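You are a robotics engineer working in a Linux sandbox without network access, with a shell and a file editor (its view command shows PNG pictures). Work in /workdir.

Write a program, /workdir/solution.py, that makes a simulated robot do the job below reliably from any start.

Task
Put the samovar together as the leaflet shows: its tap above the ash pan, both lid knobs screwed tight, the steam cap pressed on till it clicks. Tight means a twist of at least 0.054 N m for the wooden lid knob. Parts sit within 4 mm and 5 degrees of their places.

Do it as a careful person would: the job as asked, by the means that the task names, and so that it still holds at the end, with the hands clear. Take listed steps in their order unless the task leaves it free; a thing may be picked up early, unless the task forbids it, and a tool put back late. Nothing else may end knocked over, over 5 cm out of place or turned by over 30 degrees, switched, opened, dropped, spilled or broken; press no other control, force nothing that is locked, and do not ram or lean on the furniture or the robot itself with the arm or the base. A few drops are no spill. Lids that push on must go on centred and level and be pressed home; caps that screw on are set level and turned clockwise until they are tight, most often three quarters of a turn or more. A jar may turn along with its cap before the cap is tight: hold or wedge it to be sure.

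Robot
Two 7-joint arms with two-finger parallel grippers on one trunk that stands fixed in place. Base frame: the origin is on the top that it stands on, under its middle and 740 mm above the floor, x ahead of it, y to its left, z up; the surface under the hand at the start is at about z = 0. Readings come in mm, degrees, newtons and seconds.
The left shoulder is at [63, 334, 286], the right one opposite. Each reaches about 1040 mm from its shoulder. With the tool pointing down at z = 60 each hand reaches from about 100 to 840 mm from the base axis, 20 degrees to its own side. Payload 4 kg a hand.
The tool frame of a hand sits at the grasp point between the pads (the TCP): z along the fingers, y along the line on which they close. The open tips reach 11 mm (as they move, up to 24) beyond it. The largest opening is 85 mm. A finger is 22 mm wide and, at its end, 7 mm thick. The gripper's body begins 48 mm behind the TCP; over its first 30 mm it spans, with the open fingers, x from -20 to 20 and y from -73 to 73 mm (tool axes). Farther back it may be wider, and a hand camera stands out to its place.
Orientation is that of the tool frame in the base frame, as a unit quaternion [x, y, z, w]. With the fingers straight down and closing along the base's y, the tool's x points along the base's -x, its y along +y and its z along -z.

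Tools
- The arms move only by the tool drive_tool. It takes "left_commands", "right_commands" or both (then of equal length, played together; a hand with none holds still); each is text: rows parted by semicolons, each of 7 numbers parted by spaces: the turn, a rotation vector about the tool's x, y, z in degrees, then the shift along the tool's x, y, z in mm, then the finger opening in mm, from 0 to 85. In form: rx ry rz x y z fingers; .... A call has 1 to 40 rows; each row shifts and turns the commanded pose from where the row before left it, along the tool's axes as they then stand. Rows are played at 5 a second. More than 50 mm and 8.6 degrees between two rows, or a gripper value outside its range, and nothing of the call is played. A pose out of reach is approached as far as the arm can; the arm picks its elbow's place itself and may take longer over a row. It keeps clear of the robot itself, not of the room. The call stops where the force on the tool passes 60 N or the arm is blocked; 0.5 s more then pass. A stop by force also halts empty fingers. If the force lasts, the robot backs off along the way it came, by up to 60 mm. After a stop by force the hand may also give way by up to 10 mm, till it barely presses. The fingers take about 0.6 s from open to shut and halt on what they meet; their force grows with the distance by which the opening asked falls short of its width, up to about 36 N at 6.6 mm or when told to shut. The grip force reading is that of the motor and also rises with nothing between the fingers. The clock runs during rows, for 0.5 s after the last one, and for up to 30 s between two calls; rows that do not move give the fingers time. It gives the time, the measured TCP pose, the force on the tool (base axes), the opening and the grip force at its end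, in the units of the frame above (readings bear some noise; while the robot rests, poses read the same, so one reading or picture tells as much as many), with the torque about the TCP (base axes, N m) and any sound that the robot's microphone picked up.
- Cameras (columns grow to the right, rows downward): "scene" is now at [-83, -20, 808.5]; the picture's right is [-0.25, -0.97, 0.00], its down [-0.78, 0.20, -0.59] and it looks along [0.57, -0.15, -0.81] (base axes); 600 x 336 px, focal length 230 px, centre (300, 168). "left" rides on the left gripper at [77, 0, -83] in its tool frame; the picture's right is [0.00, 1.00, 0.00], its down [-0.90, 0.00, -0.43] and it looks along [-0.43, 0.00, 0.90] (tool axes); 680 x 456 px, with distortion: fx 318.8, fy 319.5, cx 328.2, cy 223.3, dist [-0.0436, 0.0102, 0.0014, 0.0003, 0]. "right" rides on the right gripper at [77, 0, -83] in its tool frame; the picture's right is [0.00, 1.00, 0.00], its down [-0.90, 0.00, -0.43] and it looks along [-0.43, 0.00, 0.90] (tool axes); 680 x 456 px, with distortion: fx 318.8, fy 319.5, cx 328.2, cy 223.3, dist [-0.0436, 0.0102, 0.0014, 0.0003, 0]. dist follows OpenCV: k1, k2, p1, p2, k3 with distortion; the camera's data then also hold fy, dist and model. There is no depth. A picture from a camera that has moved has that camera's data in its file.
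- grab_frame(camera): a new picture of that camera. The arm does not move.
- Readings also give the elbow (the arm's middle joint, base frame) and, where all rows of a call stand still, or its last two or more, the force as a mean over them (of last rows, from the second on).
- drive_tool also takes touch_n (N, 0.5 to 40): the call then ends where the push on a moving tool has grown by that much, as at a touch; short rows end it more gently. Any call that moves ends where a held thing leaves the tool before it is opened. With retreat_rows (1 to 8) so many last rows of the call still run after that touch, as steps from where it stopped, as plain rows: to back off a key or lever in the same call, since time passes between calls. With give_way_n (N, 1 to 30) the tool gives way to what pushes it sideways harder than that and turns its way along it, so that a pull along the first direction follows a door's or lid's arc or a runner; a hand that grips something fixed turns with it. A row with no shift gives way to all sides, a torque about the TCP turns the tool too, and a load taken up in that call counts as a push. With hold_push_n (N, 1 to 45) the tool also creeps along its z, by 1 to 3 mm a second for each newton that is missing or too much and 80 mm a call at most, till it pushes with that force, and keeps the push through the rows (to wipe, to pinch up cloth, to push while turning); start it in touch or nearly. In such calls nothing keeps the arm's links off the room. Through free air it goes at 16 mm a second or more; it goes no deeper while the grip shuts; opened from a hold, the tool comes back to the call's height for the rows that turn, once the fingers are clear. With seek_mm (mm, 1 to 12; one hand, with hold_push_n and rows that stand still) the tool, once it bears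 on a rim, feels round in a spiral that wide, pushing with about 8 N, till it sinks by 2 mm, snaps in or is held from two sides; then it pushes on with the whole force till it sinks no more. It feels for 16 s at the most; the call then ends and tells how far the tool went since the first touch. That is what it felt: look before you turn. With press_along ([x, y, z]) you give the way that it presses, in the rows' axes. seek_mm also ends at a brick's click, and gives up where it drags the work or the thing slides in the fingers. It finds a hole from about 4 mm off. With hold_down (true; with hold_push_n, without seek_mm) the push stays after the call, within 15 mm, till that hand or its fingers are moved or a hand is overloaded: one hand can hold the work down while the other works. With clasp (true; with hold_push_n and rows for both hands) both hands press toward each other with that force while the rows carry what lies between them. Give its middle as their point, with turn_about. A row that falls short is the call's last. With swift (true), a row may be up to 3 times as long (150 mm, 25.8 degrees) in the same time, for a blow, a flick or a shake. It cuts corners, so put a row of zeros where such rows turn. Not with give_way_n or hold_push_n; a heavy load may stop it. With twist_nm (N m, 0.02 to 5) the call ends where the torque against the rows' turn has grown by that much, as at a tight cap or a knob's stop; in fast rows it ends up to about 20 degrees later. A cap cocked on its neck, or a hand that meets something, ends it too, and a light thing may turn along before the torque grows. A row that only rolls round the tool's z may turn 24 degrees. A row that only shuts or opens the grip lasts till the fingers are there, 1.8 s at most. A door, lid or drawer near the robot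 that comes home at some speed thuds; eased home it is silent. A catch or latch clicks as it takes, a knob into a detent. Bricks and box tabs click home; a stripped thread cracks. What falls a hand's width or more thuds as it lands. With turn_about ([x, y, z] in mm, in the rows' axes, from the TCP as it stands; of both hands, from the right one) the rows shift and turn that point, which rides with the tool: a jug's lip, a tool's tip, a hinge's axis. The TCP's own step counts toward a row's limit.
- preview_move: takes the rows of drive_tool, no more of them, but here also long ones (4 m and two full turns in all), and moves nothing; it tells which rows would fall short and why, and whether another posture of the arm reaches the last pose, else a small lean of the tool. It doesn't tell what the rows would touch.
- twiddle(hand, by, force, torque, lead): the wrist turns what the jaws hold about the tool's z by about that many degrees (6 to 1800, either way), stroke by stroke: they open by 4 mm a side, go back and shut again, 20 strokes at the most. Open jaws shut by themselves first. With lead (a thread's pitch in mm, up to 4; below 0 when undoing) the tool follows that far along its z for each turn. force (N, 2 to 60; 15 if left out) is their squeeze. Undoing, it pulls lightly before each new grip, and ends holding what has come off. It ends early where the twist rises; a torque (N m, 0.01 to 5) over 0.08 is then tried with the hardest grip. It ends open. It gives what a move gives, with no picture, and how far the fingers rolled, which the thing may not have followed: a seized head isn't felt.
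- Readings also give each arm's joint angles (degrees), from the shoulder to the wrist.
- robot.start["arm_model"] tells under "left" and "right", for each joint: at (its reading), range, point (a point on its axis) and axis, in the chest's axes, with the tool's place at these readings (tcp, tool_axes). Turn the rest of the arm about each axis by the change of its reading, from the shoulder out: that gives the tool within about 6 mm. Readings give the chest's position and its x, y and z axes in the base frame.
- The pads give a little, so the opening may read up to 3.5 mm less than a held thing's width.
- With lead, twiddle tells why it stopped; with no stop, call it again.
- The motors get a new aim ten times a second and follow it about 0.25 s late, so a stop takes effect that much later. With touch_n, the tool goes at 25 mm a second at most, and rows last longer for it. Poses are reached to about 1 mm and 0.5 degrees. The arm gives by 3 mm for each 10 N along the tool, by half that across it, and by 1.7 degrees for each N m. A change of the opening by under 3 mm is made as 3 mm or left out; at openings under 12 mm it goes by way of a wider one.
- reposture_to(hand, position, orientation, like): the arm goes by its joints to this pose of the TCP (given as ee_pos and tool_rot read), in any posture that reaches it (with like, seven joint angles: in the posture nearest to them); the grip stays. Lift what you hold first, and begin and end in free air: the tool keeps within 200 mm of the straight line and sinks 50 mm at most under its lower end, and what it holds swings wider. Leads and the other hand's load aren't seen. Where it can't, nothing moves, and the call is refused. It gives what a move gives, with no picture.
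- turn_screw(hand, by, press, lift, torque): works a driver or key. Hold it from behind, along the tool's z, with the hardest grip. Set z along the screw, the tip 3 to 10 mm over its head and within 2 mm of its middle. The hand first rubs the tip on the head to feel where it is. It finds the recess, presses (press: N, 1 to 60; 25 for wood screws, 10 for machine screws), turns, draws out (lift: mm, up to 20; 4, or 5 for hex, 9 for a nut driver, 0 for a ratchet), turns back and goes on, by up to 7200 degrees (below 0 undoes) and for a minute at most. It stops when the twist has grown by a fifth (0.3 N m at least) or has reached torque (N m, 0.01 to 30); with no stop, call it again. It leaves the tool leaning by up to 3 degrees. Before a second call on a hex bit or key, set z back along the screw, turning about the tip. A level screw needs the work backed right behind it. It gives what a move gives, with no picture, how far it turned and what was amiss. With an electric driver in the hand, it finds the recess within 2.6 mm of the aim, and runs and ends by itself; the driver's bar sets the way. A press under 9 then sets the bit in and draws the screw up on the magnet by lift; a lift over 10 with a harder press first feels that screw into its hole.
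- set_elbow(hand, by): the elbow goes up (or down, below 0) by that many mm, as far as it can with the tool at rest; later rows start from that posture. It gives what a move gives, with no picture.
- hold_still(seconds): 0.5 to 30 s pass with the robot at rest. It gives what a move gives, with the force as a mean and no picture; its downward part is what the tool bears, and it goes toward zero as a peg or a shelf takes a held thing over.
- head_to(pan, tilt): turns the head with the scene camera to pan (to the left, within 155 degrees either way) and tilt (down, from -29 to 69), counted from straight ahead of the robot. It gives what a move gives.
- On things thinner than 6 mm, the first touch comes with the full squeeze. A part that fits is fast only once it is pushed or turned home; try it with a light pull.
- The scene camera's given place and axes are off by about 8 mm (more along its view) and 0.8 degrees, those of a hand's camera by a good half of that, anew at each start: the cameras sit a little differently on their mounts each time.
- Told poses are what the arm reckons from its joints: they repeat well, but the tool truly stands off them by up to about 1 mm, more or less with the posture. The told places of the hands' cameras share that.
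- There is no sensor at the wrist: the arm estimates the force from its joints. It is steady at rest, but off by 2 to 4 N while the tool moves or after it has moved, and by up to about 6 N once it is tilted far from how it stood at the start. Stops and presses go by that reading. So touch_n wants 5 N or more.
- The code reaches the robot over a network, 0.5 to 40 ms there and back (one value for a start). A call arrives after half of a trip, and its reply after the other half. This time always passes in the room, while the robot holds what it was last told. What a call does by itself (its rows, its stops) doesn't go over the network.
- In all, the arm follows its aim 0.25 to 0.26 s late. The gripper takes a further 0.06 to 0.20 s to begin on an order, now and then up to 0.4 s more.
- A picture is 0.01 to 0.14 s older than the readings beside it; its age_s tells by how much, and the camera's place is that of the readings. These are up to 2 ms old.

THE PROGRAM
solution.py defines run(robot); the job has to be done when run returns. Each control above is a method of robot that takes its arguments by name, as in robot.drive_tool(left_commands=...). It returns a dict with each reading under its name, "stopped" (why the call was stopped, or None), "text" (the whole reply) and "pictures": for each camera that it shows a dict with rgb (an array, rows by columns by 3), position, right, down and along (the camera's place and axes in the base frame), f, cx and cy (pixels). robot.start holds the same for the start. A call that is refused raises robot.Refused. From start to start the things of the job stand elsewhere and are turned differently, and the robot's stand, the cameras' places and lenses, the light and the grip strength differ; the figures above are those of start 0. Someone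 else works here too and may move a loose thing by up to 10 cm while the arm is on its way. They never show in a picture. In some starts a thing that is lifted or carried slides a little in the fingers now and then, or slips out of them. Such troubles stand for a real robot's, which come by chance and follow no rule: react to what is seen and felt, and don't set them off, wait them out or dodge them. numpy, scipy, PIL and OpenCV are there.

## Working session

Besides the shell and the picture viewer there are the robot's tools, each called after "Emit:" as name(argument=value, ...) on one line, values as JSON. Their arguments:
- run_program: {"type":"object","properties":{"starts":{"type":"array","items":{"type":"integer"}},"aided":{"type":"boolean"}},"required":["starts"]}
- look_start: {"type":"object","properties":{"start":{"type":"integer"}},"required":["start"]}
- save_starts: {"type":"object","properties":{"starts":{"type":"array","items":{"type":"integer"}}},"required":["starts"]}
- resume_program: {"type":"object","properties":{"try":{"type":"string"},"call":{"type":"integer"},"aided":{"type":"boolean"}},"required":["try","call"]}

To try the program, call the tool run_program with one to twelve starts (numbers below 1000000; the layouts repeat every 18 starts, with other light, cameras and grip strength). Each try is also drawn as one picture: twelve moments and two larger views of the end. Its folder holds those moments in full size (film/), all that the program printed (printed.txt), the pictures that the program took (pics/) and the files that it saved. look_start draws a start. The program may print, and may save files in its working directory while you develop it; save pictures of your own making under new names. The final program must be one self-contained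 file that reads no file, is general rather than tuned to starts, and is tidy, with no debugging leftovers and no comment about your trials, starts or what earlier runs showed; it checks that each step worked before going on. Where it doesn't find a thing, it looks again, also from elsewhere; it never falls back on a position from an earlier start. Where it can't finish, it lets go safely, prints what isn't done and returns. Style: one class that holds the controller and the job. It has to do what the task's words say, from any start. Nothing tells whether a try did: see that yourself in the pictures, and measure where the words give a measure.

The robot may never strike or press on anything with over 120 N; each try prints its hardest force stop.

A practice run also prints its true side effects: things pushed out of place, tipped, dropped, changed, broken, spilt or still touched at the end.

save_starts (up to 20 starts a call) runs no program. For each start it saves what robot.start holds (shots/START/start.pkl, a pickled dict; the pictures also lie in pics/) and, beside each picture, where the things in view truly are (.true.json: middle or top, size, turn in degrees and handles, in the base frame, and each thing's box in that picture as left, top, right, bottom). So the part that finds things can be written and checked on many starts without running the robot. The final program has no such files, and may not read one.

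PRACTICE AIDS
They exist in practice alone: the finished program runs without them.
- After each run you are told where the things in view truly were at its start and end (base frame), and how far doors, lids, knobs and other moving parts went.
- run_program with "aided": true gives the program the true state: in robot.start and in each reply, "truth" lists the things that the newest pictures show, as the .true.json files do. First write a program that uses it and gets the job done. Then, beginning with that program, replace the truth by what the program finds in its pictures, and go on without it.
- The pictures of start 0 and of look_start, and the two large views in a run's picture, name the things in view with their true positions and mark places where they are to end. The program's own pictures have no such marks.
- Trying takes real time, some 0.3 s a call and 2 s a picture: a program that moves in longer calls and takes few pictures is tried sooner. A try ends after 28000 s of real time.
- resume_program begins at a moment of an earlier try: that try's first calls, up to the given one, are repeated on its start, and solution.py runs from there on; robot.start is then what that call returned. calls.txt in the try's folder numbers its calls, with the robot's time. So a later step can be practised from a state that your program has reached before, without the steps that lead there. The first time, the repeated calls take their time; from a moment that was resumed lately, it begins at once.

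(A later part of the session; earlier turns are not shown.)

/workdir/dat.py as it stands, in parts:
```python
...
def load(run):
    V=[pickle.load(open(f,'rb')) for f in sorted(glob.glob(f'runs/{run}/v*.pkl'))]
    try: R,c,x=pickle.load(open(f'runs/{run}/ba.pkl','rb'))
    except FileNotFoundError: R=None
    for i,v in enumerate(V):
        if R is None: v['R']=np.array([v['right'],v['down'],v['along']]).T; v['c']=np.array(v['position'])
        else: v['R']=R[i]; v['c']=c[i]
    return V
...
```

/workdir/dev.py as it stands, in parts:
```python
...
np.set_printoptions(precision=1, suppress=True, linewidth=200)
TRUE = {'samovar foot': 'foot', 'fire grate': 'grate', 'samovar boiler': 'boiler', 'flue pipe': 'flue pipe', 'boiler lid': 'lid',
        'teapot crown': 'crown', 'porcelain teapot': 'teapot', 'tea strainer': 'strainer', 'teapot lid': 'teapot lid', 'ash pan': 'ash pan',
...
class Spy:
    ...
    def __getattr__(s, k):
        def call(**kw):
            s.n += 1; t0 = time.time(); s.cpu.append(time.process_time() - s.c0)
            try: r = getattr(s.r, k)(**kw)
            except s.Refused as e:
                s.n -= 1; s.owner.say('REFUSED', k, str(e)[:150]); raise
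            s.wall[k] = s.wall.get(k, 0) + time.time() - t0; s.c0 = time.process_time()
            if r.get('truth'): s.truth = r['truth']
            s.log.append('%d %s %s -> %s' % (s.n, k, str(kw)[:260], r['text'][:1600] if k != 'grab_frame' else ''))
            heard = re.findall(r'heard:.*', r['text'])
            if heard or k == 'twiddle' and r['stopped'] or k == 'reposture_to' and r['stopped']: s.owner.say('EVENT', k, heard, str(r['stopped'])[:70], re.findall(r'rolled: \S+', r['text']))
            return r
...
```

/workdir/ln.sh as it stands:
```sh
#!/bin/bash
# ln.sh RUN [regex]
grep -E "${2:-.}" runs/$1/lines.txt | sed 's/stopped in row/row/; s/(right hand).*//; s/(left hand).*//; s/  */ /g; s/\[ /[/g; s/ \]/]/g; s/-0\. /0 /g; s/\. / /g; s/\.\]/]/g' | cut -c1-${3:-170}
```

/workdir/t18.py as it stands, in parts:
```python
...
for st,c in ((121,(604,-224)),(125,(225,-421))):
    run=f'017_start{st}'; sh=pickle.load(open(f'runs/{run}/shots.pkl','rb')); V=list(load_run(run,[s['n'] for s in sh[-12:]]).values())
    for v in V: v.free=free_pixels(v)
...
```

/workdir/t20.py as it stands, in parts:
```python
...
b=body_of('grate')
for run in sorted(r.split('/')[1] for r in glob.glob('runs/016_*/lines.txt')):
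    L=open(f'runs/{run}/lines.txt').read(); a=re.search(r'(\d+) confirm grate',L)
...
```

```bash
cd /workdir; cp -r src src_018; ./ln.sh 018_start139 . 150
```

```text
44 search 16 t73 missing [] []
44 search 16 t73 missing [] []
44 mounts {'right': [-0.3, 0.7, -3.1, -0.1, -0.2, 0.0], 'left': [4.1, 0.3, -0.6, -0.4, -0.0, 0.4]} leaflet 1260
48 find_front foot 0.61/577 [-0.8 0.1 0] y-0.1 t0.0 err [-0.2 0.7 0] -0.5 t0
48 front [473.8 -191.3 0] 100.5 err [-0.2 0.7 0] -0.5 t0
48 PLAN ash pan t110 right gc 2.5 turn 0 spin 0 cost 14.0
51 take ash pan 0.83/141 [-0.1 -0.2 -0.1] y0.2 t0.0 err [0.4 0.8 -0.1] 0.3 t0
55 grip w16.0 F 26.4 0.69 [-0.4 0.2 -0.3] err [0.3 0.2 -0] 0.2 t0
59 load ash pan 0.76/0.69/45 w16.0 [0.1 0 0.5] [-0.2 0 0.1] err [-0.7 0.8 0.7] 0.7 t0 lag [0.2 -0.1 0.4]
61 load ash pan 0.75/0.69/45 w16.0 [0.1 0 0.5] [-0.2 0 0.1] err [-0.7 -0.1 1] 0.7 t0 lag [0.2 -0.2 0.1]
61 bring foot 0.68/142 [0.6 -0.6 -0.1] y0.3 t0.0 err [0.4 0.1 -0.1] -0.2 t0
62 lag [0.4 -0.1 0.2]
63 load ash pan 0.75/0.69/45 w16.0 [0.1 0.1 0.3] [-0.2 0.2 -0] err [-0.3 0.6 0.9] 0.7 t0 lag [0.4 -0.1 0.2]
66 load ash pan 0.46/0.69/40 w16.0 [0 0.1 0.9] [-0.2 0.7 -0.1] err [-0.5 0.7 2.7] -0.3 t1 stop lag [0.1 -0.2 -1.5]
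66 in ash pan pecks 1 [-0.9 0 2.6] F [-2.1, -1.4, 0.0]
70 confirm ash pan 0.67/67 [-0.2 0.2 -0.3] y-0.1 t0.6 err [-0.8 0.9 -0.2] -0.5 t0
70 PLAN grate t139 right gc 0.0 turn 144 spin 108 cost 9.5
73 take grate 0.64/334 [-0.2 -0.3 -0.2] y-0.1 t0.0 err [-0.4 0.8 -0.2] t0
77 grip w14.0 F 26.9 0.62 [0.6 0.2 0.9] err [0.1 1.1 -0.3] t0
81 load grate 0.50/0.62/239 w14.0 [0 0 -0.3] [-0.3 -0.1 -0.1] err [0.7 0.9 0.8] t0 lag [-0.7 0.2 -0.3]
83 load grate 0.64/0.62/238 w14.0 [-0.1 0 -0.2] [-0.2 0 -0.1] err [0.3 0.7 0.4] t0 lag [0.1 -0.6 0.1]
83 bring foot 0.53/956 [-1.2 0.2 -0.1] y-0.2 t0.0 err [-0.7 0.3 -0.1] -0.4 t0
84 lag [-0.4 0.5 -0.2]
85 load grate 0.61/0.62/239 w14.0 [0 0.1 -0.1] [-0.4 0.1 -0.2] err [-0.4 0.8 0.2] t0 lag [-0.4 0.5 -0.2]
88 load grate 0.28/0.62/170 w14.0 [-0.1 0.1 -0.6] [0 -0.2 -0.1] err [0.5 1.2 -0.2] t0 stop lag [-0.6 -0.4 -0]
88 in grate pecks 1 [0.2 1 -0.7] F [-0.9, -0.3, 0.2]
92 confirm grate 0.57/264 [-0.1 0.4 -0.3] y0.2 t0.3 err [0.1 0.7 0.3] t0
92 PLAN boiler t165 right gc 0.0 turn 0 spin 0 cost 9.1
95 take boiler 0.61/660 [-0.4 0.4 -0.3] y-0.1 t0.0 err [0.8 0.3 -0.3] 0.3 t0
99 grip w4.0 F 24.0 0.60 [0.6 -0.3 -0.2] err [0.7 0.7 -0.2] -0.5 t0
103 load boiler 0.59/0.60/431 w4.0 [0 -0.1 -0.2] [0.4 -0.2 0.2] err [0.4 -0.3 1.1] 0.1 t0 lag [0 -0.1 -0]
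105 load boiler 0.53/0.60/430 w4.0 [0 -0.1 -0] [0.3 -0.2 0.2] err [0.2 0.2 1] 0.1 t1 lag [0.1 -0.2 0]
105 bring foot 0.65/569 [0.3 0.4 -0.2] y0.3 t0.0 err [-0.4 0.7 -0.2] -0.1 t0
106 lag [-0.4 -0.5 -0]
107 load boiler 0.51/0.60/437 w4.0 [-0.1 0 -0.2] [0.2 -0.2 0.1] err [0 0.4 0.3] -0.4 t0 lag [-0.4 -0.5 -0]
110 load boiler 0.53/0.60/434 w4.0 [0 0 -0.3] [0.1 -0.1 0.1] err [-0.1 -0.2 -0.3] -0.4 t0 stop lag [-0.8 -0.3 -0.1]
110 in boiler pecks 1 [0.3 -0.2 -0.6] F [0.1, -1.4, -6.0]
114 confirm boiler 0.60/650 [0.2 1.4 -0.7] y-0.1 t0.3 err [-0.2 1.4 -0.4] -0.5 t0
114 PLAN tap plug t192 right gc 0.0 turn 0 spin 0 cost 9.3
119 take tap plug 0.65/82 [0.1 0 -0] y1.2 t0.0 err [0.6 0.9 -0] -0.2 t0
123 grip w28.0 F 26.6 0.60 [0.9 0.1 0.5] err [1.5 0.5 -0] 0.3 t1
127 load tap plug 0.61/0.60/87 w28.0 [0 0 -0.2] [0.1 -0.6 0] err [0.8 0.6 -0.2] 0.3 t0 lag [0 0.2 0]
129 load tap plug 0.55/0.60/85 w28.0 [0 -0.1 -0.3] [0.2 -0.5 -0] err [0.4 0.9 0.4] 0.4 t1 lag [0.2 -0.3 0.4]
129 bring boiler 0.50/712 [1.1 -0.6 -0.2] y0.1 t0.0 err [0.9 0.8 0.2] -0.4 t0
131 lag [0.6 0.3 -0.3]
132 load tap plug 0.59/0.60/85 w28.0 [0 -0.1 -0.3] [0.1 -1.2 0] err [0.1 0 -0.4] 0.4 t1 lag [0.6 0.3 -0.3]
135 load tap plug 0.67/0.60/54 w28.0 [0 0 -0] [-0.1 0.5 0.1] err [0.9 0.4 -0.2] 0.4 t1 stop lag [0.3 0.1 0]
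135 in tap plug pecks 1 [0.2 0.1 -0.2] F [-1.6, -0.4, 1.6]
139 confirm tap plug 0.49/53 [-0.5 0.1 0.1] y0.0 t0.3 err [0.2 0.4 0.1] 0.4 t0
139 PLAN flue pipe t225 right gc 0.0 turn 150 spin 90 cost 8.7
142 take flue pipe 0.65/209 [0 -0.2 -0.1] y0.2 t0.0 err [0.5 0.7 -0.1] t0
146 grip w41.6 F 26.4 0.59 [0.2 -0.1 -0.2] err [0.7 0.9 -0.1] t0
150 load flue pipe 0.67/0.59/212 w41.6 [-0.2 0.1 0.6] [0.2 0 -0] err [0.4 0.3 0.3] t0 lag [0.6 0.4 -0.4]
152 load flue pipe 0.66/0.59/215 w41.6 [-0.3 0.1 0.3] [0 0.1 -0] err [-0.3 1.3 -0.6] t0 lag [0.2 -0.7 0.5]
152 bring boiler 0.70/1002 [-0.8 -0.2 -0.1] y0.2 t0.0 err [0.1 0.6 0.2] -0.2 t0
154 lag [-0.1 -0.1 0.7]
155 load flue pipe 0.69/0.59/212 w41.6 [0 0.1 0.2] [0 -0.1 -0] err [0.2 0.5 -0.6] t0 lag [-0.1 -0.1 0.7]
158 load flue pipe 0.65/0.59/214 w41.6 [-0.1 0.1 0.3] [0.1 -0.1 -0] err [0.3 0.6 -0.1] t0 stop lag [-0.3 -0.3 0]
158 in flue pipe pecks 1 [0.2 0.2 -0.2] F [0.3, -1.5, -0.3]
162 confirm flue pipe 0.80/202 [0.9 0 -0.6] y0.1 t0.4 err [1 0.4 -0.6] t0
162 PLAN lid t255 right gc 0.0 turn 0 spin 0 cost 11.2
167 take lid 0.68/408 [-0.5 -0.8 -0.3] y-0.6 t0.0 err [-0.3 -0.1 -0.3] -0.7 t0
171 grip w50.0 F 26.8 0.69 [0.8 0.3 0.4] err [-0.7 0.5 -0.4] -0.8 t0
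177 load lid 0.66/0.69/388 w50.0 [0.1 0.2 -0.5] [-0.1 -0.2 -0.1] err [-0.3 0.4 -0.2] -0.1 t0 lag [0 0.3 -0.3]
179 load lid 0.65/0.69/393 w50.0 [-0.1 0.3 -0.4] [-0.2 -0.1 0] err [-0.4 0.9 0.1] -0.2 t0 lag [-0.5 0.5 0.4]
179 bring boiler 0.59/604 [-0.4 0 -0.1] y-0.0 t0.0 err [-0.3 0.6 0.2] -0.2 t0
180 lag [0.2 0.1 0.2]
181 load lid 0.64/0.69/393 w50.0 [-0.2 0.1 -0.4] [-0.2 -0.1 -0] err [-0.5 0.2 0.1] -0.1 t0 lag [0.2 0.1 0.2]
184 load lid 0.51/0.69/175 w50.0 [0.4 0.1 -0.7] [-0.3 0.4 -0] err [-1 -0.5 -0.8] 0.9 t0 stop lag [-0.1 0 0]
184 in lid pecks 1 [0.3 0.1 -1.1] F [-0.5, -0.9, -0.2]
188 confirm lid 0.59/260 [0.5 0.1 -0.6] y-0.7 t1.1 err [-0.8 -0.6 -0.3] 0.2 t0
188 PLAN steam cap t291 right gc 2.5 turn 240 spin 90 cost 19.5
191 take steam cap 0.76/31 [-1.2 -0.2 -0] y-0.0 t0.0 err [-1.2 0.2 -0] t0
195 grip w15.6 F 26.6 0.65 [0.4 0.7 0.4] err [-0.3 0.2 0.1] t0
199 load steam cap 0.75/0.65/18 w15.6 [0.1 -0.1 0.1] [0.1 0.8 -0] err [0.1 0.3 0.4] t1 lag [-0.1 -0.6 0.2]
201 load steam cap 0.72/0.65/18 w15.6 [0.1 -0.1 0.3] [0.1 0.5 -0] err [-0.7 -0.4 -0.4] t1 lag [0.1 -0.2 -0]
201 bring lid 0.61/543 [0.1 0.2 -0.4] y-0.5 t0.0 err [-0.7 -0.4 -0.1] -0.4 t0
203 lag [0.8 0 0.6]
204 load steam cap 0.54/0.65/18 w15.6 [0 -0.1 0] [0.1 0.4 -0] err [-0.4 0 0.3] t1 lag [0.8 0 0.6]
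207 load steam cap 0.58/0.65/11 w14.8 [0 0 0.1] [0 -0.3 0] cerr [-0.8 -0.4 -0.9] t11/0 stop lag [-0.9 -0.6 -0]
207 in steam cap pecks 1 [1.8 0.6 1.4] F [0.2, 0.2, 0.6]
213 EVENT drive_tool ['heard: snap'] row 15 
216 confirm steam cap 0.67/21 [-0.7 0.3 0.1] y0.0 t0.1 err [-1.3 0.3 -0] t0
216 PLAN left knob t328 right gc 0.0 turn 150 spin 0 cost 11.0
220 take left knob 0.78/39 [-1 -0.1 -0] y-0.1 t0.0 err [-0.7 0.7 -0] t0
224 grip w20.4 F 26.3 0.63 [0.8 0.3 -0.1] err [-0.2 0.2 -0.1] t0
228 load left knob 0.82/0.63/23 w20.4 [0 0 0] [0 -0.2 0] err [-0.9 0.5 0.4] t0 lag [0.4 0 0.1]
230 load left knob 0.59/0.63/26 w20.4 [0 0 -0.7] [-0.1 -0.1 -0] err [-0.6 -0.2 0.6] t0 lag [0.2 0 -0.1]
230 bring lid 0.54/273 [-0.6 1 -0.2] y-0.2 t0.0 err [-1.2 0.7 0.1] 0.4 t0
232 lag [0.2 0.5 -0]
233 load left knob 0.54/0.63/24 w20.4 [0 -0.1 -0.3] [0.1 0.3 0] err [-0.3 0.3 -0.2] t0 lag [0.2 0.5 -0]
236 load left knob 0.43/0.63/27 w20.4 [0.1 0 -0.3] [0.1 1.1 -0] err [-0.5 -0.2 0.6] t1 stop lag [-0.5 0.5 -0]
238 load left knob 0.55/0.63/26 w20.4 [0 0 -0.4] [0 1.1 0] err [-0.4 -0.1 0] t1 lag [0.4 0.4 -0.2]
241 load left knob 0.43/0.63/27 w20.0 [0.1 0 -0.2] [0 1.1 -0] err [-0.7 0.3 0.1] t1 stop lag [-0.2 0 -0]
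243 load left knob 0.52/0.63/24 w20.0 [0 0 -0.3] [0 1 -0] err [-0.8 0.2 0.7] t1 lag [-0.1 0.1 0.1]
246 load left knob 0.42/0.63/27 w20.0 [0.1 0 -0.3] [0.1 1.4 -0] err [-0.5 -0.2 0.3] t1 stop lag [-0.3 0.5 -0]
248 load left knob 0.57/0.63/24 w20.0 [0.1 0 -0.2] [0 1.2 -0] err [-0.4 -0.1 0.7] t1 lag [-0.4 0.4 0.1]
251 load left knob 0.44/0.63/26 w20.0 [0.1 0 -0.2] [0 1.6 -0] err [-1.2 -0.2 1.2] t2 stop lag [-0.4 -0.5 -0]
253 load left knob 0.56/0.63/26 w20.0 [0.1 0 -0.1] [0 1.9 -0] err [-0.4 0 0.6] t2 lag [-0.3 0.3 0.2]
256 load left knob 0.48/0.63/26 w20.0 [0.1 0 -0.1] [0 2 -0] err [-0.8 -0.3 1.2] t2 stop lag [-0.6 -0.3 -0]
258 load left knob 0.55/0.63/26 w20.0 [0.1 0 -0.1] [0 2.3 -0] ADOPT err [-0.3 0 0.5] t2 lag [-0.9 -0.3 0.5]
261 load left knob 0.44/0.63/28 w20.0 [0.1 -0.1 -0] [0.1 0.7 -0] err [-0.8 0.1 0] t0 stop lag [-0.1 0.9 -0]
263 load left knob 0.59/0.63/27 w19.6 [0.1 0 0.1] [0 0.6 -0] err [-0.8 0.1 0.2] t0 lag [0 -0.1 0.6]
266 load left knob 0.51/0.63/26 w19.6 [0 0 0.2] [0.2 0.5 -0] err [-0.5 -0.2 0.6] t0 stop lag [-0.1 0.4 0]
266 in left knob pecks 7 [0.7 -1 -0.4] F [-1.2, -0.6, 0.0]
299 EVENT twiddle [] the twist at the wrist rose to the torque asked for ['rolled: 63.0']
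301 EVENT twiddle [] the twist at the wrist rose to the torque asked for ['rolled: 3.0']
302 screwed 17 strokes
305 confirm left knob 0.77/32 [-1.2 0.4 -0.1] y0.1 t0.1 err [-0.4 1.2 -0.2] t0
305 PLAN right knob t568 right gc 0.0 turn 150 spin 0 cost 11.3
308 take right knob 0.81/38 [-1 0 -0] y-0.1 t0.0 err [-1.1 0.6 -0] t0
312 grip w20.4 F 26.3 0.68 [0.6 0.2 0.3] err [-0.8 -0.1 -0] t0
316 load right knob 0.90/0.68/22 w20.4 [0 0 0.1] [0 -0.1 -0] err [-1 0.5 -0.2] t0 lag [-0.5 -0.3 -0.2]
318 load right knob 0.83/0.68/25 w20.4 [0 0 -0] [0 0.8 -0] err [-0.5 0.5 0.2] t0 lag [0.1 0.1 -0.6]
318 bring lid 0.61/454 [0.5 0.8 -0.6] y-2.3 t0.0 err [-0.8 0.5 -0.2] 0.2 t0
320 lag [0 0.2 -0.5]
321 load right knob 0.84/0.68/23 w20.4 [0 -0.1 0.1] [0.1 -0.8 0] err [-1.1 -0.5 0.4] t0 lag [0 0.2 -0.5]
324 load right knob 0.72/0.68/20 w20.0 [0 -0.1 0.3] [0.1 0.2 0] err [-1.1 0.3 0.4] t0 stop lag [0 0.7 -0]
324 in right knob pecks 1 [0 -0.5 -0.7] F [-2.6, -1.5, 1.2]
357 EVENT twiddle [] the twist at the wrist rose to the torque asked for ['rolled: 63.0']
359 EVENT twiddle [] the twist at the wrist rose to the torque asked for ['rolled: 2.0']
360 screwed 17 strokes
363 confirm right knob 0.35/30 [3.8 -0.6 -0.1] y-0.1 t0.1 err [-1.3 1.1 -0.3] t0
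372 inspect right knob 0.76/95 [0.3 0.2 0.9] y-0.3 t1.5 err [-0.3 0.4 0.8] t0
372 PLAN crown t804 right gc 0.0 turn 210 spin 90 cost 8.7
375 take crown 0.62/330 [-0.4 -0.5 -0.1] y0.0 t0.0 err [-0.1 0.2 -0.1] t0
379 grip w76.4 F 27.2 0.61 [0.4 0.5 0.6] err [-0.5 -0.1 -0.2] t0
383 load crown 0.55/0.61/334 w76.4 [0 0 0.2] [0.4 -0.5 -0] err [0 0.2 -0.1] t0 lag [-0.2 0.2 -0.4]
385 load crown 0.53/0.61/338 w76.4 [0 0.1 -0.2] [0 0.2 -0] err [-0.4 -0.2 -0.6] t0 lag [0.4 -0.4 0.1]
385 bring flue pipe 0.60/166 [-2.9 0 -0.1] y-0.5 t0.0 err [-0.9 0.4 -0] t0
386 lag [-0.3 -0.4 0.1]
387 load crown 0.56/0.61/337 w76.4 [0 0 -0] [0 0.1 -0] err [0.4 -0.2 -0.3] t0 lag [-0.3 -0.4 0.1]
390 load crown 0.56/0.61/295 w76.4 [0.2 0.1 -0.1] [0.1 0.5 -0] err [0.2 0.3 -0.1] t0 stop lag [-0.3 -0.3 -0]
390 in crown pecks 1 [0.1 -0.1 0.1] F [-1.3, -0.7, 0.7]
394 confirm crown 0.64/294 [-0.1 0.1 0.2] y0.0 t0.4 err [0 0.6 0] t0
394 PLAN teapot t830 right gc 0.0 turn 0 spin 0 cost 9.5
398 take teapot 0.73/320 [-1.3 -1 -0.1] y-0.4 t0.0 err [-1.6 0 -0.1] -0.6 t0
402 grip w8.0 F 27.2 0.64 [0.7 0.3 -0.9] err [-1.5 0 0] -0.5 t0
406 load teapot 0.62/0.64/349 w8.0 [-0.1 0 -0.2] [-0.1 -0.2 -0] err [-1.3 0.8 0.1] 0.1 t0 lag [-0.6 -0.2 0.2]
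408 load teapot 0.64/0.64/348 w8.0 [-0.1 -0.1 -0.1] [0.1 -0.2 -0.1] err [-0.8 0.5 0.3] 0.2 t0 lag [-0.1 -0.3 0]
408 bring crown 0.64/274 [-0.5 0.5 -0.1] y-0.3 t0.0 err [-0.4 1.1 -0.3] t0
409 lag [0.2 -0.4 0.2]
410 load teapot 0.67/0.64/349 w8.0 [-0.1 0 -0.1] [0.2 -0.2 -0] err [-0.6 1.2 0.3] 0.1 t0 lag [0.2 -0.4 0.2]
413 load teapot 0.67/0.64/349 w8.0 [-0.2 0 -0.2] [0.1 -0.2 0] err [-0.6 0.5 0.5] 0.1 t0 stop lag [-0.5 -0.1 -0.1]
413 in teapot pecks 1 [0.8 -0.3 1] F [-0.8, -1.3, -0.7]
417 confirm teapot 0.77/311 [1.2 -1.2 0.3] y-0.2 t1.1 err [-0.2 -0.4 -0.2] -0.1 t0
417 PLAN strainer t860 right gc 2.5 turn 210 spin 90 cost 14.3
421 take strainer 0.66/132 [-0.8 -0.1 -0] y0.1 t0.0 err [-0.2 0.1 -0] t0
425 grip w54.0 F 26.8 0.42 [0.4 0.5 0] err [-0.4 0.9 0] t0
429 load strainer 0.58/0.42/132 w54.0 [-0.2 0 0.2] [0.2 -0.3 -0] err [0.2 0.5 0.9] t0 lag [0 -0.1 0.1]
431 load strainer 0.59/0.42/136 w54.0 [-0.1 -0.1 0] [0.1 0.4 0] err [0.2 0.6 -0.1] t0 lag [0.5 0.3 0.1]
431 bring teapot 0.63/533 [-0.2 0.1 0.2] y0.0 t0.0 err [-0.5 -0.3 -0.2] -0.1 t0
432 lag [-0.2 0 0.3]
433 load strainer 0.57/0.42/137 w54.0 [-0.1 0 -0] [0 0.3 -0] err [0.7 0 0.2] t0 lag [-0.2 0 0.3]
436 load strainer 0.52/0.42/98 w54.0 [0.1 0.2 0.1] [0.4 -1.3 -0] err [0.2 0 0.1] t0 stop lag [0.1 0 0]
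436 in strainer pecks 1 [-0.3 0 0.3] F [-0.8, -1.2, -0.5]
440 confirm strainer 0.60/106 [-1.7 0.1 -0.5] y-0.0 t0.6 err [-1.3 0.1 -0.7] t0
440 PLAN teapot lid t892 right gc 0.0 turn 240 spin 90 cost 9.2
444 take teapot lid 0.80/105 [-0.4 -0.6 -0.1] y-0.1 t0.0 err [-1.1 -0.3 -0.1] t0
448 grip w14.0 F 26.4 0.70 [0.8 0.2 -0.1] err [-0.5 0.2 -0.1] t0
452 load teapot lid 0.66/0.70/79 w14.0 [0 0.1 0.1] [-0.2 -0.1 0] err [-0.3 0.2 -0] t0 lag [-0.5 -0.1 0.4]
454 load teapot lid 0.68/0.70/81 w14.0 [0 0.1 0.1] [-0.2 -0.2 0] err [-0.1 0.4 -0.5] t0 lag [-0.2 -0.3 -0.1]
454 bring strainer 0.61/190 [0.9 -0.2 0] y-0.2 t0.0 err [-0.4 -0.1 -0.1] t0
455 lag [0.2 0 -0.1]
456 load teapot lid 0.67/0.70/82 w14.0 [0 0.1 0.1] [-0.3 -0.3 0] err [0.4 -0.1 -0.4] t0 lag [0.2 0 -0.1]
459 load teapot lid 0.54/0.70/57 w14.0 [0 0.1 0.2] [-0.1 -0.3 -0] err [-0.2 0 -0.3] t0 stop lag [0 0 -0]
459 in teapot lid pecks 1 [0.2 0.1 0.5] F [-1.2, -0.2, 0.4]
463 confirm teapot lid 0.66/84 [-0.5 -0.3 -0] y-0.0 t0.3 err [-0.9 -0.4 -0.9] t0
465 end t922 wall {'drive_tool': 2088, 'reposture_to': 460, 'grab_frame': 210, 'twiddle': 2761} cpu 63 MB 344
```

```bash
cd /workdir; cat > yw.py <<'EOF'
"""yaw history: python yw.py RUNPREFIX"""
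import sys,glob,pickle,re,numpy as np
N={'samovar foot':'F','samovar boiler':'B','boiler lid':'L','tap plug':'P'}
for run in sorted(glob.glob('runs/%s*'%sys.argv[1])):
    shots=pickle.load(open(run+'/shots.pkl','rb')); lines=open(run+'/lines.txt').read().split('\n')
    marks={int(l.split()[0]):l.split()[1][:1]+':'+l.split()[2][:5] for l in lines if re.match(r'\d+ (confirm|bring) (boiler|lid|steam|left|right|crown|tap|teapot lid|flue)',l)}
    last={}; out=[]; prev=None
    for s in shots:
        for t in s['truth']:
            if t['name'] in N: last[N[t['name']]]=t
        if s['n'] in marks and 'F' in last:
            f=last['F']; w=lambda k:'%.1f'%((last[k]['yaw']-f['yaw']+180)%360-180) if k in last and np.linalg.norm(np.subtract(last[k]['centre'],f['centre'])[:2])<110 and last[k]['centre'][2]>100 else '-'
            cur='F%.1f B%s L%s P%s'%(f['yaw'],w('B'),w('L'),w('P'))
            if cur!=prev: out.append('%d %s %s'%(s['n'],marks[s['n']],cur))
            prev=cur
    print(run[5:]); print('   '+' | '.join(out))
EOF
python yw.py 018
```

```text
018_start132
   115 c:boile F96.0 B2.0 L- P- | 130 b:boile F96.0 B2.0 L- P2.0 | 181 b:boile F96.0 B2.0 L4.0 P2.0 | 282 c:left F96.0 B0.0 L-2.0 P0.0 | 361 b:lid F96.0 B0.0 L-3.0 P0.0 | 482 c:right F96.0 B-1.0 L-7.0 P-1.0
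018_start133
   114 c:boile F65.0 B4.0 L- P-
018_start134
   119 c:boile F99.0 B1.0 L- P- | 134 b:boile F99.0 B1.0 L- P1.0 | 144 c:tap F99.0 B2.0 L- P1.0 | 184 b:boile F99.0 B2.0 L4.0 P1.0 | 193 c:lid F99.0 B3.0 L4.0 P-30.0 | 282 c:left F99.0 B2.0 L1.0 P-30.0 | 341 c:right F99.0 B-2.0 L-6.0 P-34.0
018_start135
   115 c:boile F68.0 B2.0 L- P- | 135 b:boile F68.0 B2.0 L- P1.0 | 185 b:boile F68.0 B2.0 L4.0 P1.0 | 281 c:left F68.0 B-1.0 L0.0 P-1.0 | 340 c:right F68.0 B-1.0 L-2.0 P-1.0
018_start136
   113 c:boile F90.0 B1.0 L- P- | 128 b:boile F90.0 B1.0 L- P1.0 | 178 b:boile F90.0 B1.0 L4.0 P1.0 | 274 c:left F90.0 B0.0 L1.0 P0.0 | 333 c:right F90.0 B-2.0 L-4.0 P-1.0
018_start137
   125 c:boile F86.0 B1.0 L- P- | 140 b:boile F86.0 B1.0 L- P2.0 | 150 c:tap F86.0 B2.0 L- P2.0 | 189 b:boile F86.0 B2.0 L4.0 P2.0 | 297 c:left F86.0 B0.0 L-1.0 P0.0 | 371 c:right F86.0 B-3.0 L-6.0 P-3.0
018_start138
   124 c:boile F87.0 B-21.0 L- P- | 187 c:boile F87.0 B-12.0 L- P- | 202 b:boile F87.0 B-12.0 L- P2.0
018_start139
   114 c:boile F101.0 B2.0 L- P- | 129 b:boile F101.0 B2.0 L- P1.0 | 179 b:boile F101.0 B2.0 L3.0 P1.0 | 188 c:lid F101.0 B1.0 L2.0 P2.0 | 216 c:steam F101.0 B1.0 L1.0 P2.0 | 305 c:left F101.0 B-1.0 L-1.0 P0.0 | 363 c:right F101.0 B-4.0 L-9.0 P-4.0
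018_start140
   114 c:boile F83.0 B1.0 L- P- | 129 b:boile F83.0 B1.0 L- P2.0 | 178 b:boile F83.0 B1.0 L4.0 P2.0 | 278 c:left F83.0 B0.0 L0.0 P0.0 | 337 c:right F83.0 B-2.0 L-5.0 P-2.0
018_start141
   114 c:boile F91.0 B1.0 L- P- | 129 b:boile F91.0 B1.0 L- P1.0
018_start142
   114 c:boile F115.0 B-6.0 L- P- | 184 c:boile F115.0 B0.0 L- P- | 199 b:boile F115.0 B0.0 L- P2.0 | 214 c:tap F115.0 B1.0 L- P2.0 | 254 b:boile F115.0 B1.0 L3.0 P2.0 | 294 c:steam F115.0 B1.0 L4.0 P2.0 | 355 c:left F115.0 B0.0 L-1.0 P0.0 | 419 c:right F115.0 B-2.0 L-5.0 P-2.0
018_start149
   
```

```bash
cd /workdir; for s in 133 138 142; do echo == $s; ./ln.sh 018_start$s "boiler|foot|SETB|search|examine|EVENT| lag|grip" 150 | awk '$1>88' | head -42; done
```

```text
== 133
92 PLAN boiler t163 right gc 0.0 turn 0 spin 0 cost 9.1
95 take boiler 0.60/659 [-0.1 -0.1 -0.1] y-0.1 t0.0 err [0.3 -0.1 -0.1] -0.1 t0
99 grip w4.0 F 20.7 0.61 [1.1 -0.4 -0.1] err [1.3 -1.2 0.1] 0.2 t0
103 load boiler 0.54/0.61/486 w4.0 [-0.1 0 3.6] [0.1 -1 0.1] ADOPT err [-0.5 0.4 0.9] 0.4 t0 lag [-0.3 0.2 -0.5]
105 load boiler 0.54/0.61/472 w4.0 [-0.1 -0.1 -0.5] [0.1 0.4 -0.1] err [0 0.1 0.6] 0.5 t1 lag [-0.4 -1 0.4]
105 bring foot 0.64/550 [-0.3 -0.2 -0.1] y0.1 t0.0 err [0.6 -0.7 -0.1] 0.0 t0
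106 lag [-0.5 -1.1 0.6]
107 load boiler 0.55/0.61/470 w4.0 [-0.1 0 -0.6] [0.1 0.3 -0.1] err [-0.2 0 0.7] 0.4 t1 lag [-0.5 -1.1 0.6]
110 load boiler 0.55/0.61/475 w4.0 [-0.1 0 -0.1] [-0.1 0.1 -0.1] err [0.6 -0.8 -0.6] 0.4 t0 stop lag [-0.8 -0.5 0]
110 in boiler pecks 1 [0.3 -0.6 -1] F [-0.5, -0.7, -6.4]
114 confirm boiler 0.08/638 [-1.4 -1.2 -0] y-0.2 t0.2 err [-6.9 -19.8 0.3] 20.2 t0
122 inspect boiler 0.28/1759 [-0.3 2.7 -0.5] y0.7 t0.2 err [1.7 -3.9 -0.1] 21.0 t0
122 SETBACK boiler it is not on its seat
130 inspect boiler 0.49/1135 [0.9 -0.2 0.6] y0.0 t0.1 err [1 -1.1 -0.5] 21.1 t0
130 PLAN boiler t214 right gc 0.0 turn 0 spin 0 cost 8.8
133 take boiler 0.55/511 [0.2 0.1 0.3] y0.5 t0.1 err [1.2 -1 -0.2] 21.6 t0
137 grip w4.0 F 20.4 0.48 [0 -0.3 -0.1] err [0.7 -0.7 0] 21.7 t0
139 SETBACK boiler it slipped out of the fingers
147 inspect boiler 0.13/1166 [2.2 1.7 -0.4] y-0.2 t0.3 cerr [149 150.6 78.1] t70/0
156 search 4 t252 missing ['boiler'] []
165 search 8 t268 missing ['boiler'] []
174 search 12 t284 missing ['boiler'] []
183 search 16 t302 missing ['boiler'] []
192 search 16 t323 missing ['boiler'] []
201 search 16 t346 missing ['boiler'] []
213 search 16 t377 missing ['boiler'] []
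222 search 16 t400 missing ['boiler'] []
234 search 16 t429 missing ['boiler'] []
247 search 16 t458 missing ['boiler'] []
256 search 16 t478 missing ['boiler'] []
== 138
90 load grate 0.50/0.52/238 w14.0 [0.1 0 -0.1] [0.1 0.2 -0.1] err [-0.1 -0.3 0.5] t0 lag [-0.1 -0.2 -0.5]
93 load grate 0.52/0.52/202 w14.0 [0.3 0.1 -0.6] [-0.4 0.3 -0.2] err [0.3 -0.1 -0.1] t0 stop lag [-0.2 0.6 -0]
95 load grate 0.54/0.52/238 w14.0 [0.2 0.1 -0.1] [0 0.2 -0.2] err [0.4 -0.4 -0] t0 lag [-0.3 -0.1 -1]
98 load grate 0.30/0.52/174 w14.0 [0 0 -0.1] [-0.1 0.1 0] err [-0.5 0 -0.2] t0 stop lag [-0.4 -0.6 -0]
102 PLAN boiler t171 right gc 0.0 turn 0 spin 0 cost 9.2
105 take boiler 0.56/668 [0.2 0.4 -0] y-0.2 t0.0 err [0.1 0.1 -0] 0.2 t0
109 grip w3.9 F 36.2 0.54 [0.2 -0.3 -1.2] err [0.5 0.1 -0] 0.3 t0
113 load boiler 0.55/0.54/454 w3.9 [-0.1 -0.1 0.2] [0 -0.1 -0] err [0.7 -0.8 0.3] 0.2 t0 lag [-0.3 0.6 -0.3]
115 load boiler 0.50/0.54/469 w3.9 [-0.2 -0.1 0.6] [0.1 -0.1 -0.1] err [0.6 0.3 1.2] 0.1 t0 lag [-0.2 -0.2 0.7]
115 bring foot 0.65/559 [0.5 -0.3 -0] y0.2 t0.0 err [-0.4 0.1 -0.1] -0.3 t0
116 lag [-0.2 -0.5 0.1]
117 load boiler 0.50/0.54/454 w3.9 [-0.2 -0.1 0.3] [0.1 -0.1 -0.1] err [0.1 0.3 1.2] 0.1 t0 lag [-0.2 -0.5 0.1]
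120 load boiler 0.49/0.54/463 w3.9 [-0.2 -0.1 0.3] [0 0 -0.1] err [0.2 -0.7 0.5] 0.1 t0 stop lag [-0.5 0 -0]
120 in boiler pecks 1 [0.3 -0.5 0.2] F [-0.7, -0.5, -2.8]
124 confirm boiler 0.13/648 [-1.3 0.2 0.1] y-0.5 t0.2 err [6.6 12.1 0.4] 14.6 t0
132 inspect boiler 0.44/1772 [-0.3 -0.2 -0.5] y0.4 t0.1 err [0 -0.3 -0.2] 15.5 t0
132 SETBACK boiler it does not sit right
132 PLAN boiler t211 right gc 0.0 turn 0 spin 0 cost 8.6
135 take boiler 0.41/620 [0.1 -0.6 -0] y0.5 t0.1 err [0.1 -0.9 -0.3] 16.0 t0
139 grip w2.9 F 33.9 0.29 [-1.4 -0.3 -0.6] err [0.2 0.4 -0.2] 14.3 t0
143 load boiler 0.34/0.29/373 w2.9 [0 0.1 -0.4] [-0.1 -0.1 0] err [0.3 1 -0.3] 14.1 t0 lag [0.1 0.8 0.3]
145 load boiler 0.33/0.29/372 w2.9 [0 0.1 0] [0 0 -0.1] err [0 0.3 -0.5] 14.2 t0 lag [0.1 1 0.4]
145 bring foot 0.23/566 [-4.8 -6.9 0] y1.0 t0.0 err [2.8 6.2 -0] -6.3 t0
145 SETBACK boiler the samovar has been moved
149 load boiler 0.40/0.29/375 w2.9 [-0.1 0.1 0.3] [0 0.1 -0.2] err [0.7 0.3 0.4] 14.1 t0 lag [-0.7 0 -0.2]
155 down boiler tilt 0 err [0 0.3 -0] 14.3 t0
165 search 4 t259 missing [] [('foot', [484.0, -181.0, 0.0])]
165 PLAN boiler t259 right gc 0.0 turn 0 spin 0 cost 9.4
168 take boiler 0.56/518 [0.4 -0.5 -0.2] y-0.0 t0.2 err [0.4 -0.2 -0.2] 14.3 t0
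172 grip w2.9 F 34.1 0.49 [-1 0.6 -0.6] err [0.6 -0.4 0] 13.6 t0
176 load boiler 0.52/0.49/338 w2.9 [0 0.1 -0.3] [-0.1 0 0] err [0.4 -0.3 1] 13.5 t0 lag [0.1 0.4 -0]
178 load boiler 0.49/0.49/337 w2.9 [0 0.1 -0.4] [-0.2 0 -0] err [0.6 -0.4 1.4] 13.5 t0 lag [0.5 -0.3 0.6]
178 bring foot 0.67/561 [-0.1 -0.3 -0] y0.1 t0.0 err [-0.8 -0.9 -0] 0.3 t0
179 lag [0.4 0.4 0.7]
180 load boiler 0.45/0.49/338 w2.9 [0 0.1 -0.4] [-0.2 0 0] err [0.6 -0.5 0.6] 13.5 t0 lag [0.4 0.4 0.7]
183 load boiler 0.43/0.49/338 w2.9 [-0.1 0 -0.4] [-0.1 0 -0.2] err [1 -0.1 0.2] 13.5 t0 stop lag [0.4 0.4 -0]
183 in boiler pecks 1 [0 0 -0.1] F [-0.4, 0.4, -2.0]
187 confirm boiler 0.48/511 [-0.7 0.9 -0.5] y0.6 t0.3 err [0.3 0.8 -0.2] 14.1 t0
196 grip w27.6 F 39.5 0.50 [1.4 0.2 0.2] err [0.6 -0.1 -0] 0.3 t1
200 load tap plug 0.49/0.50/86 w27.6 [0 -0.2 -0.4] [0.2 -0.5 0.1] err [0.6 -0.1 0.1] -0.0 t1 lag [0.1 0.3 -0.3]
202 load tap plug 0.48/0.50/86 w27.6 [0 -0.2 -0.8] [0.5 0.2 -0] err [0.3 0 0.4] -0.0 t1 lag [0.2 0.5 0.4]
202 bring boiler 0.27/687 [0.4 -0.4 -0.1] y-0.1 t0.0 err [0.7 0.4 0.2] 14.0 t0
== 142
92 PLAN boiler t164 right gc 0.0 turn 0 spin 0 cost 8.8
95 take boiler 0.60/655 [-0.2 0.3 -0.2] y-0.1 t0.0 err [0.3 -0.3 -0.2] -0.4 t0
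99 grip w4.1 F 21.0 0.56 [0.5 -0.3 -0.4] err [-0.3 -0.2 -0] -0.3 t0
103 load boiler 0.55/0.56/433 w4.1 [0 0 -0] [0.3 -0.1 0.1] err [1 -0.7 1.3] -0.1 t1 lag [-0.6 0.2 0.7]
105 load boiler 0.50/0.56/430 w4.1 [0 0 -0.1] [0.2 -0.1 0.2] err [0.7 -0.2 0.9] -0.1 t1 lag [-0.3 -0.4 0.1]
105 bring foot 0.67/578 [0.1 0 -0.2] y-0.0 t0.0 err [-0.4 -0.5 -0.2] 0.4 t0
106 lag [0 0.2 -0.3]
107 load boiler 0.46/0.56/432 w4.1 [0 0 -0] [0.2 0 0.2] err [0.5 -0.8 1.6] -0.1 t1 lag [0 0.2 -0.3]
110 load boiler 0.52/0.56/433 w4.1 [-0.2 -0.2 -0.1] [0.2 0 -0.1] err [0.5 -0.6 0.3] -0.1 t0 stop lag [0 0.3 -0.1]
110 in boiler pecks 1 [0 -0.1 0.1] F [-2.0, 1.0, -3.9]
114 confirm boiler 0.10/653 [-1.2 -1.2 0] y0.6 t0.3 err [0.5 19.4 0.3] 2.6 t0
122 inspect boiler 0.25/1735 [0.1 -2.6 -0.8] y0.2 t0.5 err [1.9 5.9 5.4] 2.1 t0
122 SETBACK boiler it is not on its seat
130 inspect boiler 0.52/1140 [0.2 -0.4 1.6] y-0.1 t0.3 err [0.6 -0.5 -1.2] 2.0 t0
130 PLAN boiler t215 right gc 0.0 turn 0 spin 0 cost 8.9
133 take boiler 0.50/572 [0 0.1 0] y0.1 t0.3 err [0.5 -0.5 -1.2] 2.2 t0
137 grip w4.1 F 20.8 0.37 [0 -0.4 -0.5] err [-0.4 -0.5 -1] 2.3 t0
141 load boiler 0.42/0.37/483 w4.1 [0.1 0.2 -0.2] [-0.3 0 -0.1] err [-0.7 -0.5 -0.9] 1.9 t0 lag [0 0.5 -0.2]
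143 load boiler 0.39/0.37/479 w4.1 [0 0.1 -0.3] [-0.3 0 -0.1] err [-0.5 0 -0] 1.9 t0 lag [-0.7 0.5 0]
143 bring foot 0.19/457 [-6 -6.8 0] y1.9 t0.0 err [-4.4 13.7 -0] -3.7 t0
143 SETBACK boiler the samovar has been moved
147 load boiler 0.41/0.37/484 w4.1 [0 0.2 -0] [-0.3 -0.1 -0] err [-0.1 -1 0.3] 1.9 t1 lag [-0.2 0.9 -0.2]
153 down boiler tilt 0 err [-1.3 0.9 -0] 1.7 t0
162 search 4 t259 missing [] [('foot', [512.0, -197.0, 0.0])]
162 PLAN boiler t259 right gc 0.0 turn 0 spin 0 cost 9.0
165 take boiler 0.58/555 [1.3 -0.6 -0.2] y-0.2 t0.2 err [0 0.3 -0.3] 1.5 t0
169 grip w4.1 F 21.2 0.56 [0.5 0.2 -0.4] err [-0.3 -1.3 -0.3] 2.4 t0
173 load boiler 0.58/0.56/337 w4.1 [0.1 0.1 -0.1] [-0.2 -0.1 0.1] err [0.5 -0.1 0.1] 1.9 t0 lag [0.3 0.5 0.9]
175 load boiler 0.56/0.56/343 w4.1 [0.1 0.1 -0] [-0.1 0 0.1] err [1.2 0 1] 1.9 t0 lag [0.5 0.3 -0]
175 bring foot 0.69/574 [0.1 0.2 -0.1] y-0.3 t0.0 err [0.6 -0.2 -0.1] 0.2 t0
176 lag [0.5 -0.4 -0]
177 load boiler 0.49/0.56/341 w4.1 [0.1 0.1 -0.1] [-0.2 0 0.1] err [0.2 -0.1 0.3] 1.9 t0 lag [0.5 -0.4 -0]
180 load boiler 0.50/0.56/341 w4.1 [0.1 0.3 -0.1] [0 0.2 0.1] err [0.3 0 -0.4] 1.7 t0 stop lag [1 0.1 -0]
180 in boiler pecks 1 [-0.4 -0.5 -0.7] F [0.3, 1.3, -4.4]
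184 confirm boiler 0.55/570 [-1.5 -0.4 -0.8] y0.0 t0.1 err [-0.8 0 -0.5] 1.8 t0
193 grip w27.6 F 23.9 0.54 [0.8 0.1 0.3] err [1 0.4 -0] -0.1 t1
197 load tap plug 0.57/0.54/85 w27.6 [0 0.1 -0.2] [0.3 -0.4 -0.1] err [1.5 0.1 0.6] -0.2 t1 lag [-0.5 0.1 0.2]
199 load tap plug 0.52/0.54/84 w27.6 [0.1 0 -0.6] [0.3 -0.6 0.1] err [1.2 -0.1 -0.4] -0.2 t1 lag [-0.3 0.2 0.2]
199 bring boiler 0.42/714 [1.3 0.3 -0.1] y-0.2 t0.0 err [0.5 0.3 0.2] 1.6 t0
201 lag [0 0.8 0]
202 load tap plug 0.53/0.54/85 w27.6 [0 0.2 -0.3] [0.3 0.4 -0] err [1.3 0.3 0.3] -0.2 t1 lag [0 0.8 0]
205 load tap plug 0.55/0.54/71 w27.6 [0.1 0.2 -0.1] [0.3 0.7 0] err [0.7 0.5 -0.1] -0.2 t1 stop lag [-1.3 0.3 -0]
```

```bash
cd /workdir; cat lg.py | head -20; for s in 133 142 139; do echo == $s; python lg.py 018_start$s 108 113; done; echo == 138; python lg.py 018_start138 118 123
```

```text
"""lg.py RUN FROM TO : compact call log"""
import re,sys,numpy as np
np.set_printoptions(precision=1,suppress=True,linewidth=200)
txt=open(f'runs/{sys.argv[1]}/log.txt').read(); hand='right'
for m in re.finditer(r'^(\d+) (\w+) (\{.*?) -> (.*?)(?=^\d+ \w+ \{|\Z)',txt,re.S|re.M):
    n=int(m[1]); h=re.search(r"'(left|right)",m[3]); hand=h[1] if h else hand
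    if not int(sys.argv[2])<=n<=int(sys.argv[3]) or m[2]=='grab_frame': continue
    g=lambda k:(re.search(hand+'_'+k+r': (.*)',m[4]) or [0,''])[1]
    rest=' '.join(l for l in m[4].split('\n') if l and not re.match(r'(left_|right_|time_s|chest|head)',l))
    a=re.search(r"position': (\[.*?\])",m[3]); a=np.array(eval(a[1])) if a else m[3][20:66] if m[2]=='drive_tool' else ''
    print(n,m[2][:5],a,(re.search(r'time_s: (\S+)',m[4]) or [0,''])[1],g('ee_pos'),'F',g('ft_force'),'T',g('wrist_torque'),'w',g('width'),rest[:200])
== 133
108 drive -0.000 -0.000 -0.000 0.429 1.481 2.320 0.000;0 182.5 [513.7, -169.0, 209.2] F [0.3, 1.5, -7.8] T [-0.17, -0.24, -0.05] w 4.0 right joints allow a turn about the tool's z of: [170.0, -290.0]
109 drive 0.000 0.000 -0.000 -0.016 0.204 1.447 0.000;0. 185.7 [514.2, -169.4, 193.8] F [-0.5, -0.7, -6.4] T [0.16, -0.18, -0.03] w 4.0 right joints allow a turn about the tool's z of: [170.0, -290.0] stopped in row 14 (right hand): the force on the tool changed by as much as was asked; the commanded pose now lies on the row's line, a
111 drive 0.000 0.000 0.000 0.000 0.000 0.000 25.000'} 187.1 [516.8, -167.9, 197.0] F [2.2, 1.5, 0.8] T [0.03, -0.06, -0.14] w 25.5 right joints allow a turn about the tool's z of: [170.0, -290.0]
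112 drive -0.000 -0.000 0.000 -0.000 0.000 -7.500 25.000 188.6 [511.2, -171.8, 224.0] F [1.6, -0.8, -2.5] T [0.07, 0.26, -0.23] w 24.9 right joints allow a turn about the tool's z of: [170.0, -300.0]
113 drive -0.000 0.000 0.000 0.140 -1.873 -13.358 25.000 189.7 [511.0, -171.8, 251.0] F [-1.0, -0.4, -3.1] T [-0.06, -0.17, -0.25] w 24.9 right joints allow a turn about the tool's z of: [170.0, -300.0]
== 142
108 drive 0.000 0.000 0.000 -0.112 0.153 2.504 0.000;0.0 183.6 [537.0, -122.3, 205.3] F [-1.6, 0.5, -5.3] T [0.39, -0.28, -0.04] w 4.1 right joints allow a turn about the tool's z of: [170.0, -270.0]
109 drive 0.000 0.000 -0.000 0.005 0.209 1.447 0.000;-0. 186.9 [536.9, -122.2, 190.9] F [-2.0, 1.0, -3.9] T [0.16, -0.29, 0.0] w 4.1 right joints allow a turn about the tool's z of: [170.0, -270.0] stopped in row 14 (right hand): the force on the tool changed by as much as was asked; the commanded pose now lies on the row's line, a
111 drive 0.000 0.000 0.000 0.000 0.000 0.000 25.000'} 188.1 [537.1, -122.1, 191.2] F [-0.7, 0.2, 1.1] T [-0.07, -0.07, 0.13] w 25.2 right joints allow a turn about the tool's z of: [170.0, -270.0]
112 drive 0.000 -0.000 -0.000 -0.000 0.000 -7.500 25.000 189.6 [535.2, -125.5, 221.6] F [-1.1, 2.7, 1.6] T [-0.44, -0.18, -0.09] w 25.2 right joints allow a turn about the tool's z of: [170.0, -270.0]
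113 drive -0.000 -0.000 -0.000 -0.039 -1.492 -10.324 25. 190.9 [534.7, -126.0, 251.9] F [0.2, 1.1, 0.1] T [-0.05, 0.07, -0.17] w 24.7 right joints allow a turn about the tool's z of: [170.0, -270.0]
== 139
108 drive -0.000 -0.000 -0.000 -0.083 0.998 2.383 0.000; 185.0 [505.9, -141.5, 206.3] F [1.0, -0.1, -5.5] T [0.46, 0.08, 0.06] w 4.0 right joints allow a turn about the tool's z of: [170.0, -280.0]
109 drive 0.000 -0.000 -0.000 0.006 0.207 1.447 0.000;0. 188.4 [505.6, -140.8, 190.3] F [0.1, -1.4, -6.0] T [0.48, -0.1, 0.11] w 4.0 right joints allow a turn about the tool's z of: [180.0, -280.0] stopped in row 14 (right hand): the force on the tool changed by as much as was asked; the commanded pose now lies on the row's line, a
111 drive 0.000 0.000 0.000 0.000 0.000 0.000 25.000'} 189.7 [505.7, -140.7, 190.5] F [-0.8, -0.5, -0.9] T [0.07, -0.07, -0.07] w 24.8 right joints allow a turn about the tool's z of: [180.0, -280.0]
112 drive 0.000 -0.000 -0.000 -0.000 -0.000 -7.500 25.00 191.2 [503.4, -144.9, 220.0] F [-1.1, -1.9, -1.1] T [0.26, -0.26, 0.01] w 24.8 right joints allow a turn about the tool's z of: [180.0, -280.0]
113 drive 0.000 -0.000 -0.000 -0.046 -1.491 -10.405 25.0 192.5 [503.2, -144.5, 251.8] F [-0.2, -0.7, -1.7] T [0.16, 0.02, -0.12] w 24.8 right joints allow a turn about the tool's z of: [170.0, -280.0]
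== 138
118 drive 0.000 -0.000 -0.000 0.274 0.801 2.409 0.000;0. 191.5 [540.9, -132.6, 204.1] F [-1.9, 1.8, -4.7] T [-0.18, -0.47, -0.11] w 3.9 right joints allow a turn about the tool's z of: [150.0, -300.0]
119 drive -0.000 -0.000 -0.000 0.006 0.210 1.446 0.000;- 194.5 [541.2, -132.6, 190.3] F [-0.7, -0.5, -2.8] T [0.15, -0.15, -0.05] w 3.9 right joints allow a turn about the tool's z of: [150.0, -300.0] stopped in row 12 (right hand): the force on the tool changed by as much as was asked; the commanded pose now lies on the row's line, a
121 drive 0.000 0.000 0.000 0.000 0.000 0.000 25.000'} 195.8 [539.7, -132.5, 190.9] F [-1.6, -1.8, 1.5] T [0.05, 0.12, -0.09] w 25.2 right joints allow a turn about the tool's z of: [150.0, -300.0]
122 drive -0.000 -0.000 -0.000 0.000 0.000 -7.500 25.000 197.3 [536.7, -136.1, 218.8] F [-2.1, -2.0, -0.7] T [-0.17, 0.27, 0.0] w 25.2 right joints allow a turn about the tool's z of: [150.0, -300.0]
123 drive -0.000 -0.000 -0.000 -0.043 -1.534 -10.583 25. 198.7 [536.9, -134.9, 252.1] F [-0.5, 1.0, 0.6] T [-0.24, 0.13, -0.19] w 24.7 right joints allow a turn about the tool's z of: [150.0, -300.0]
```

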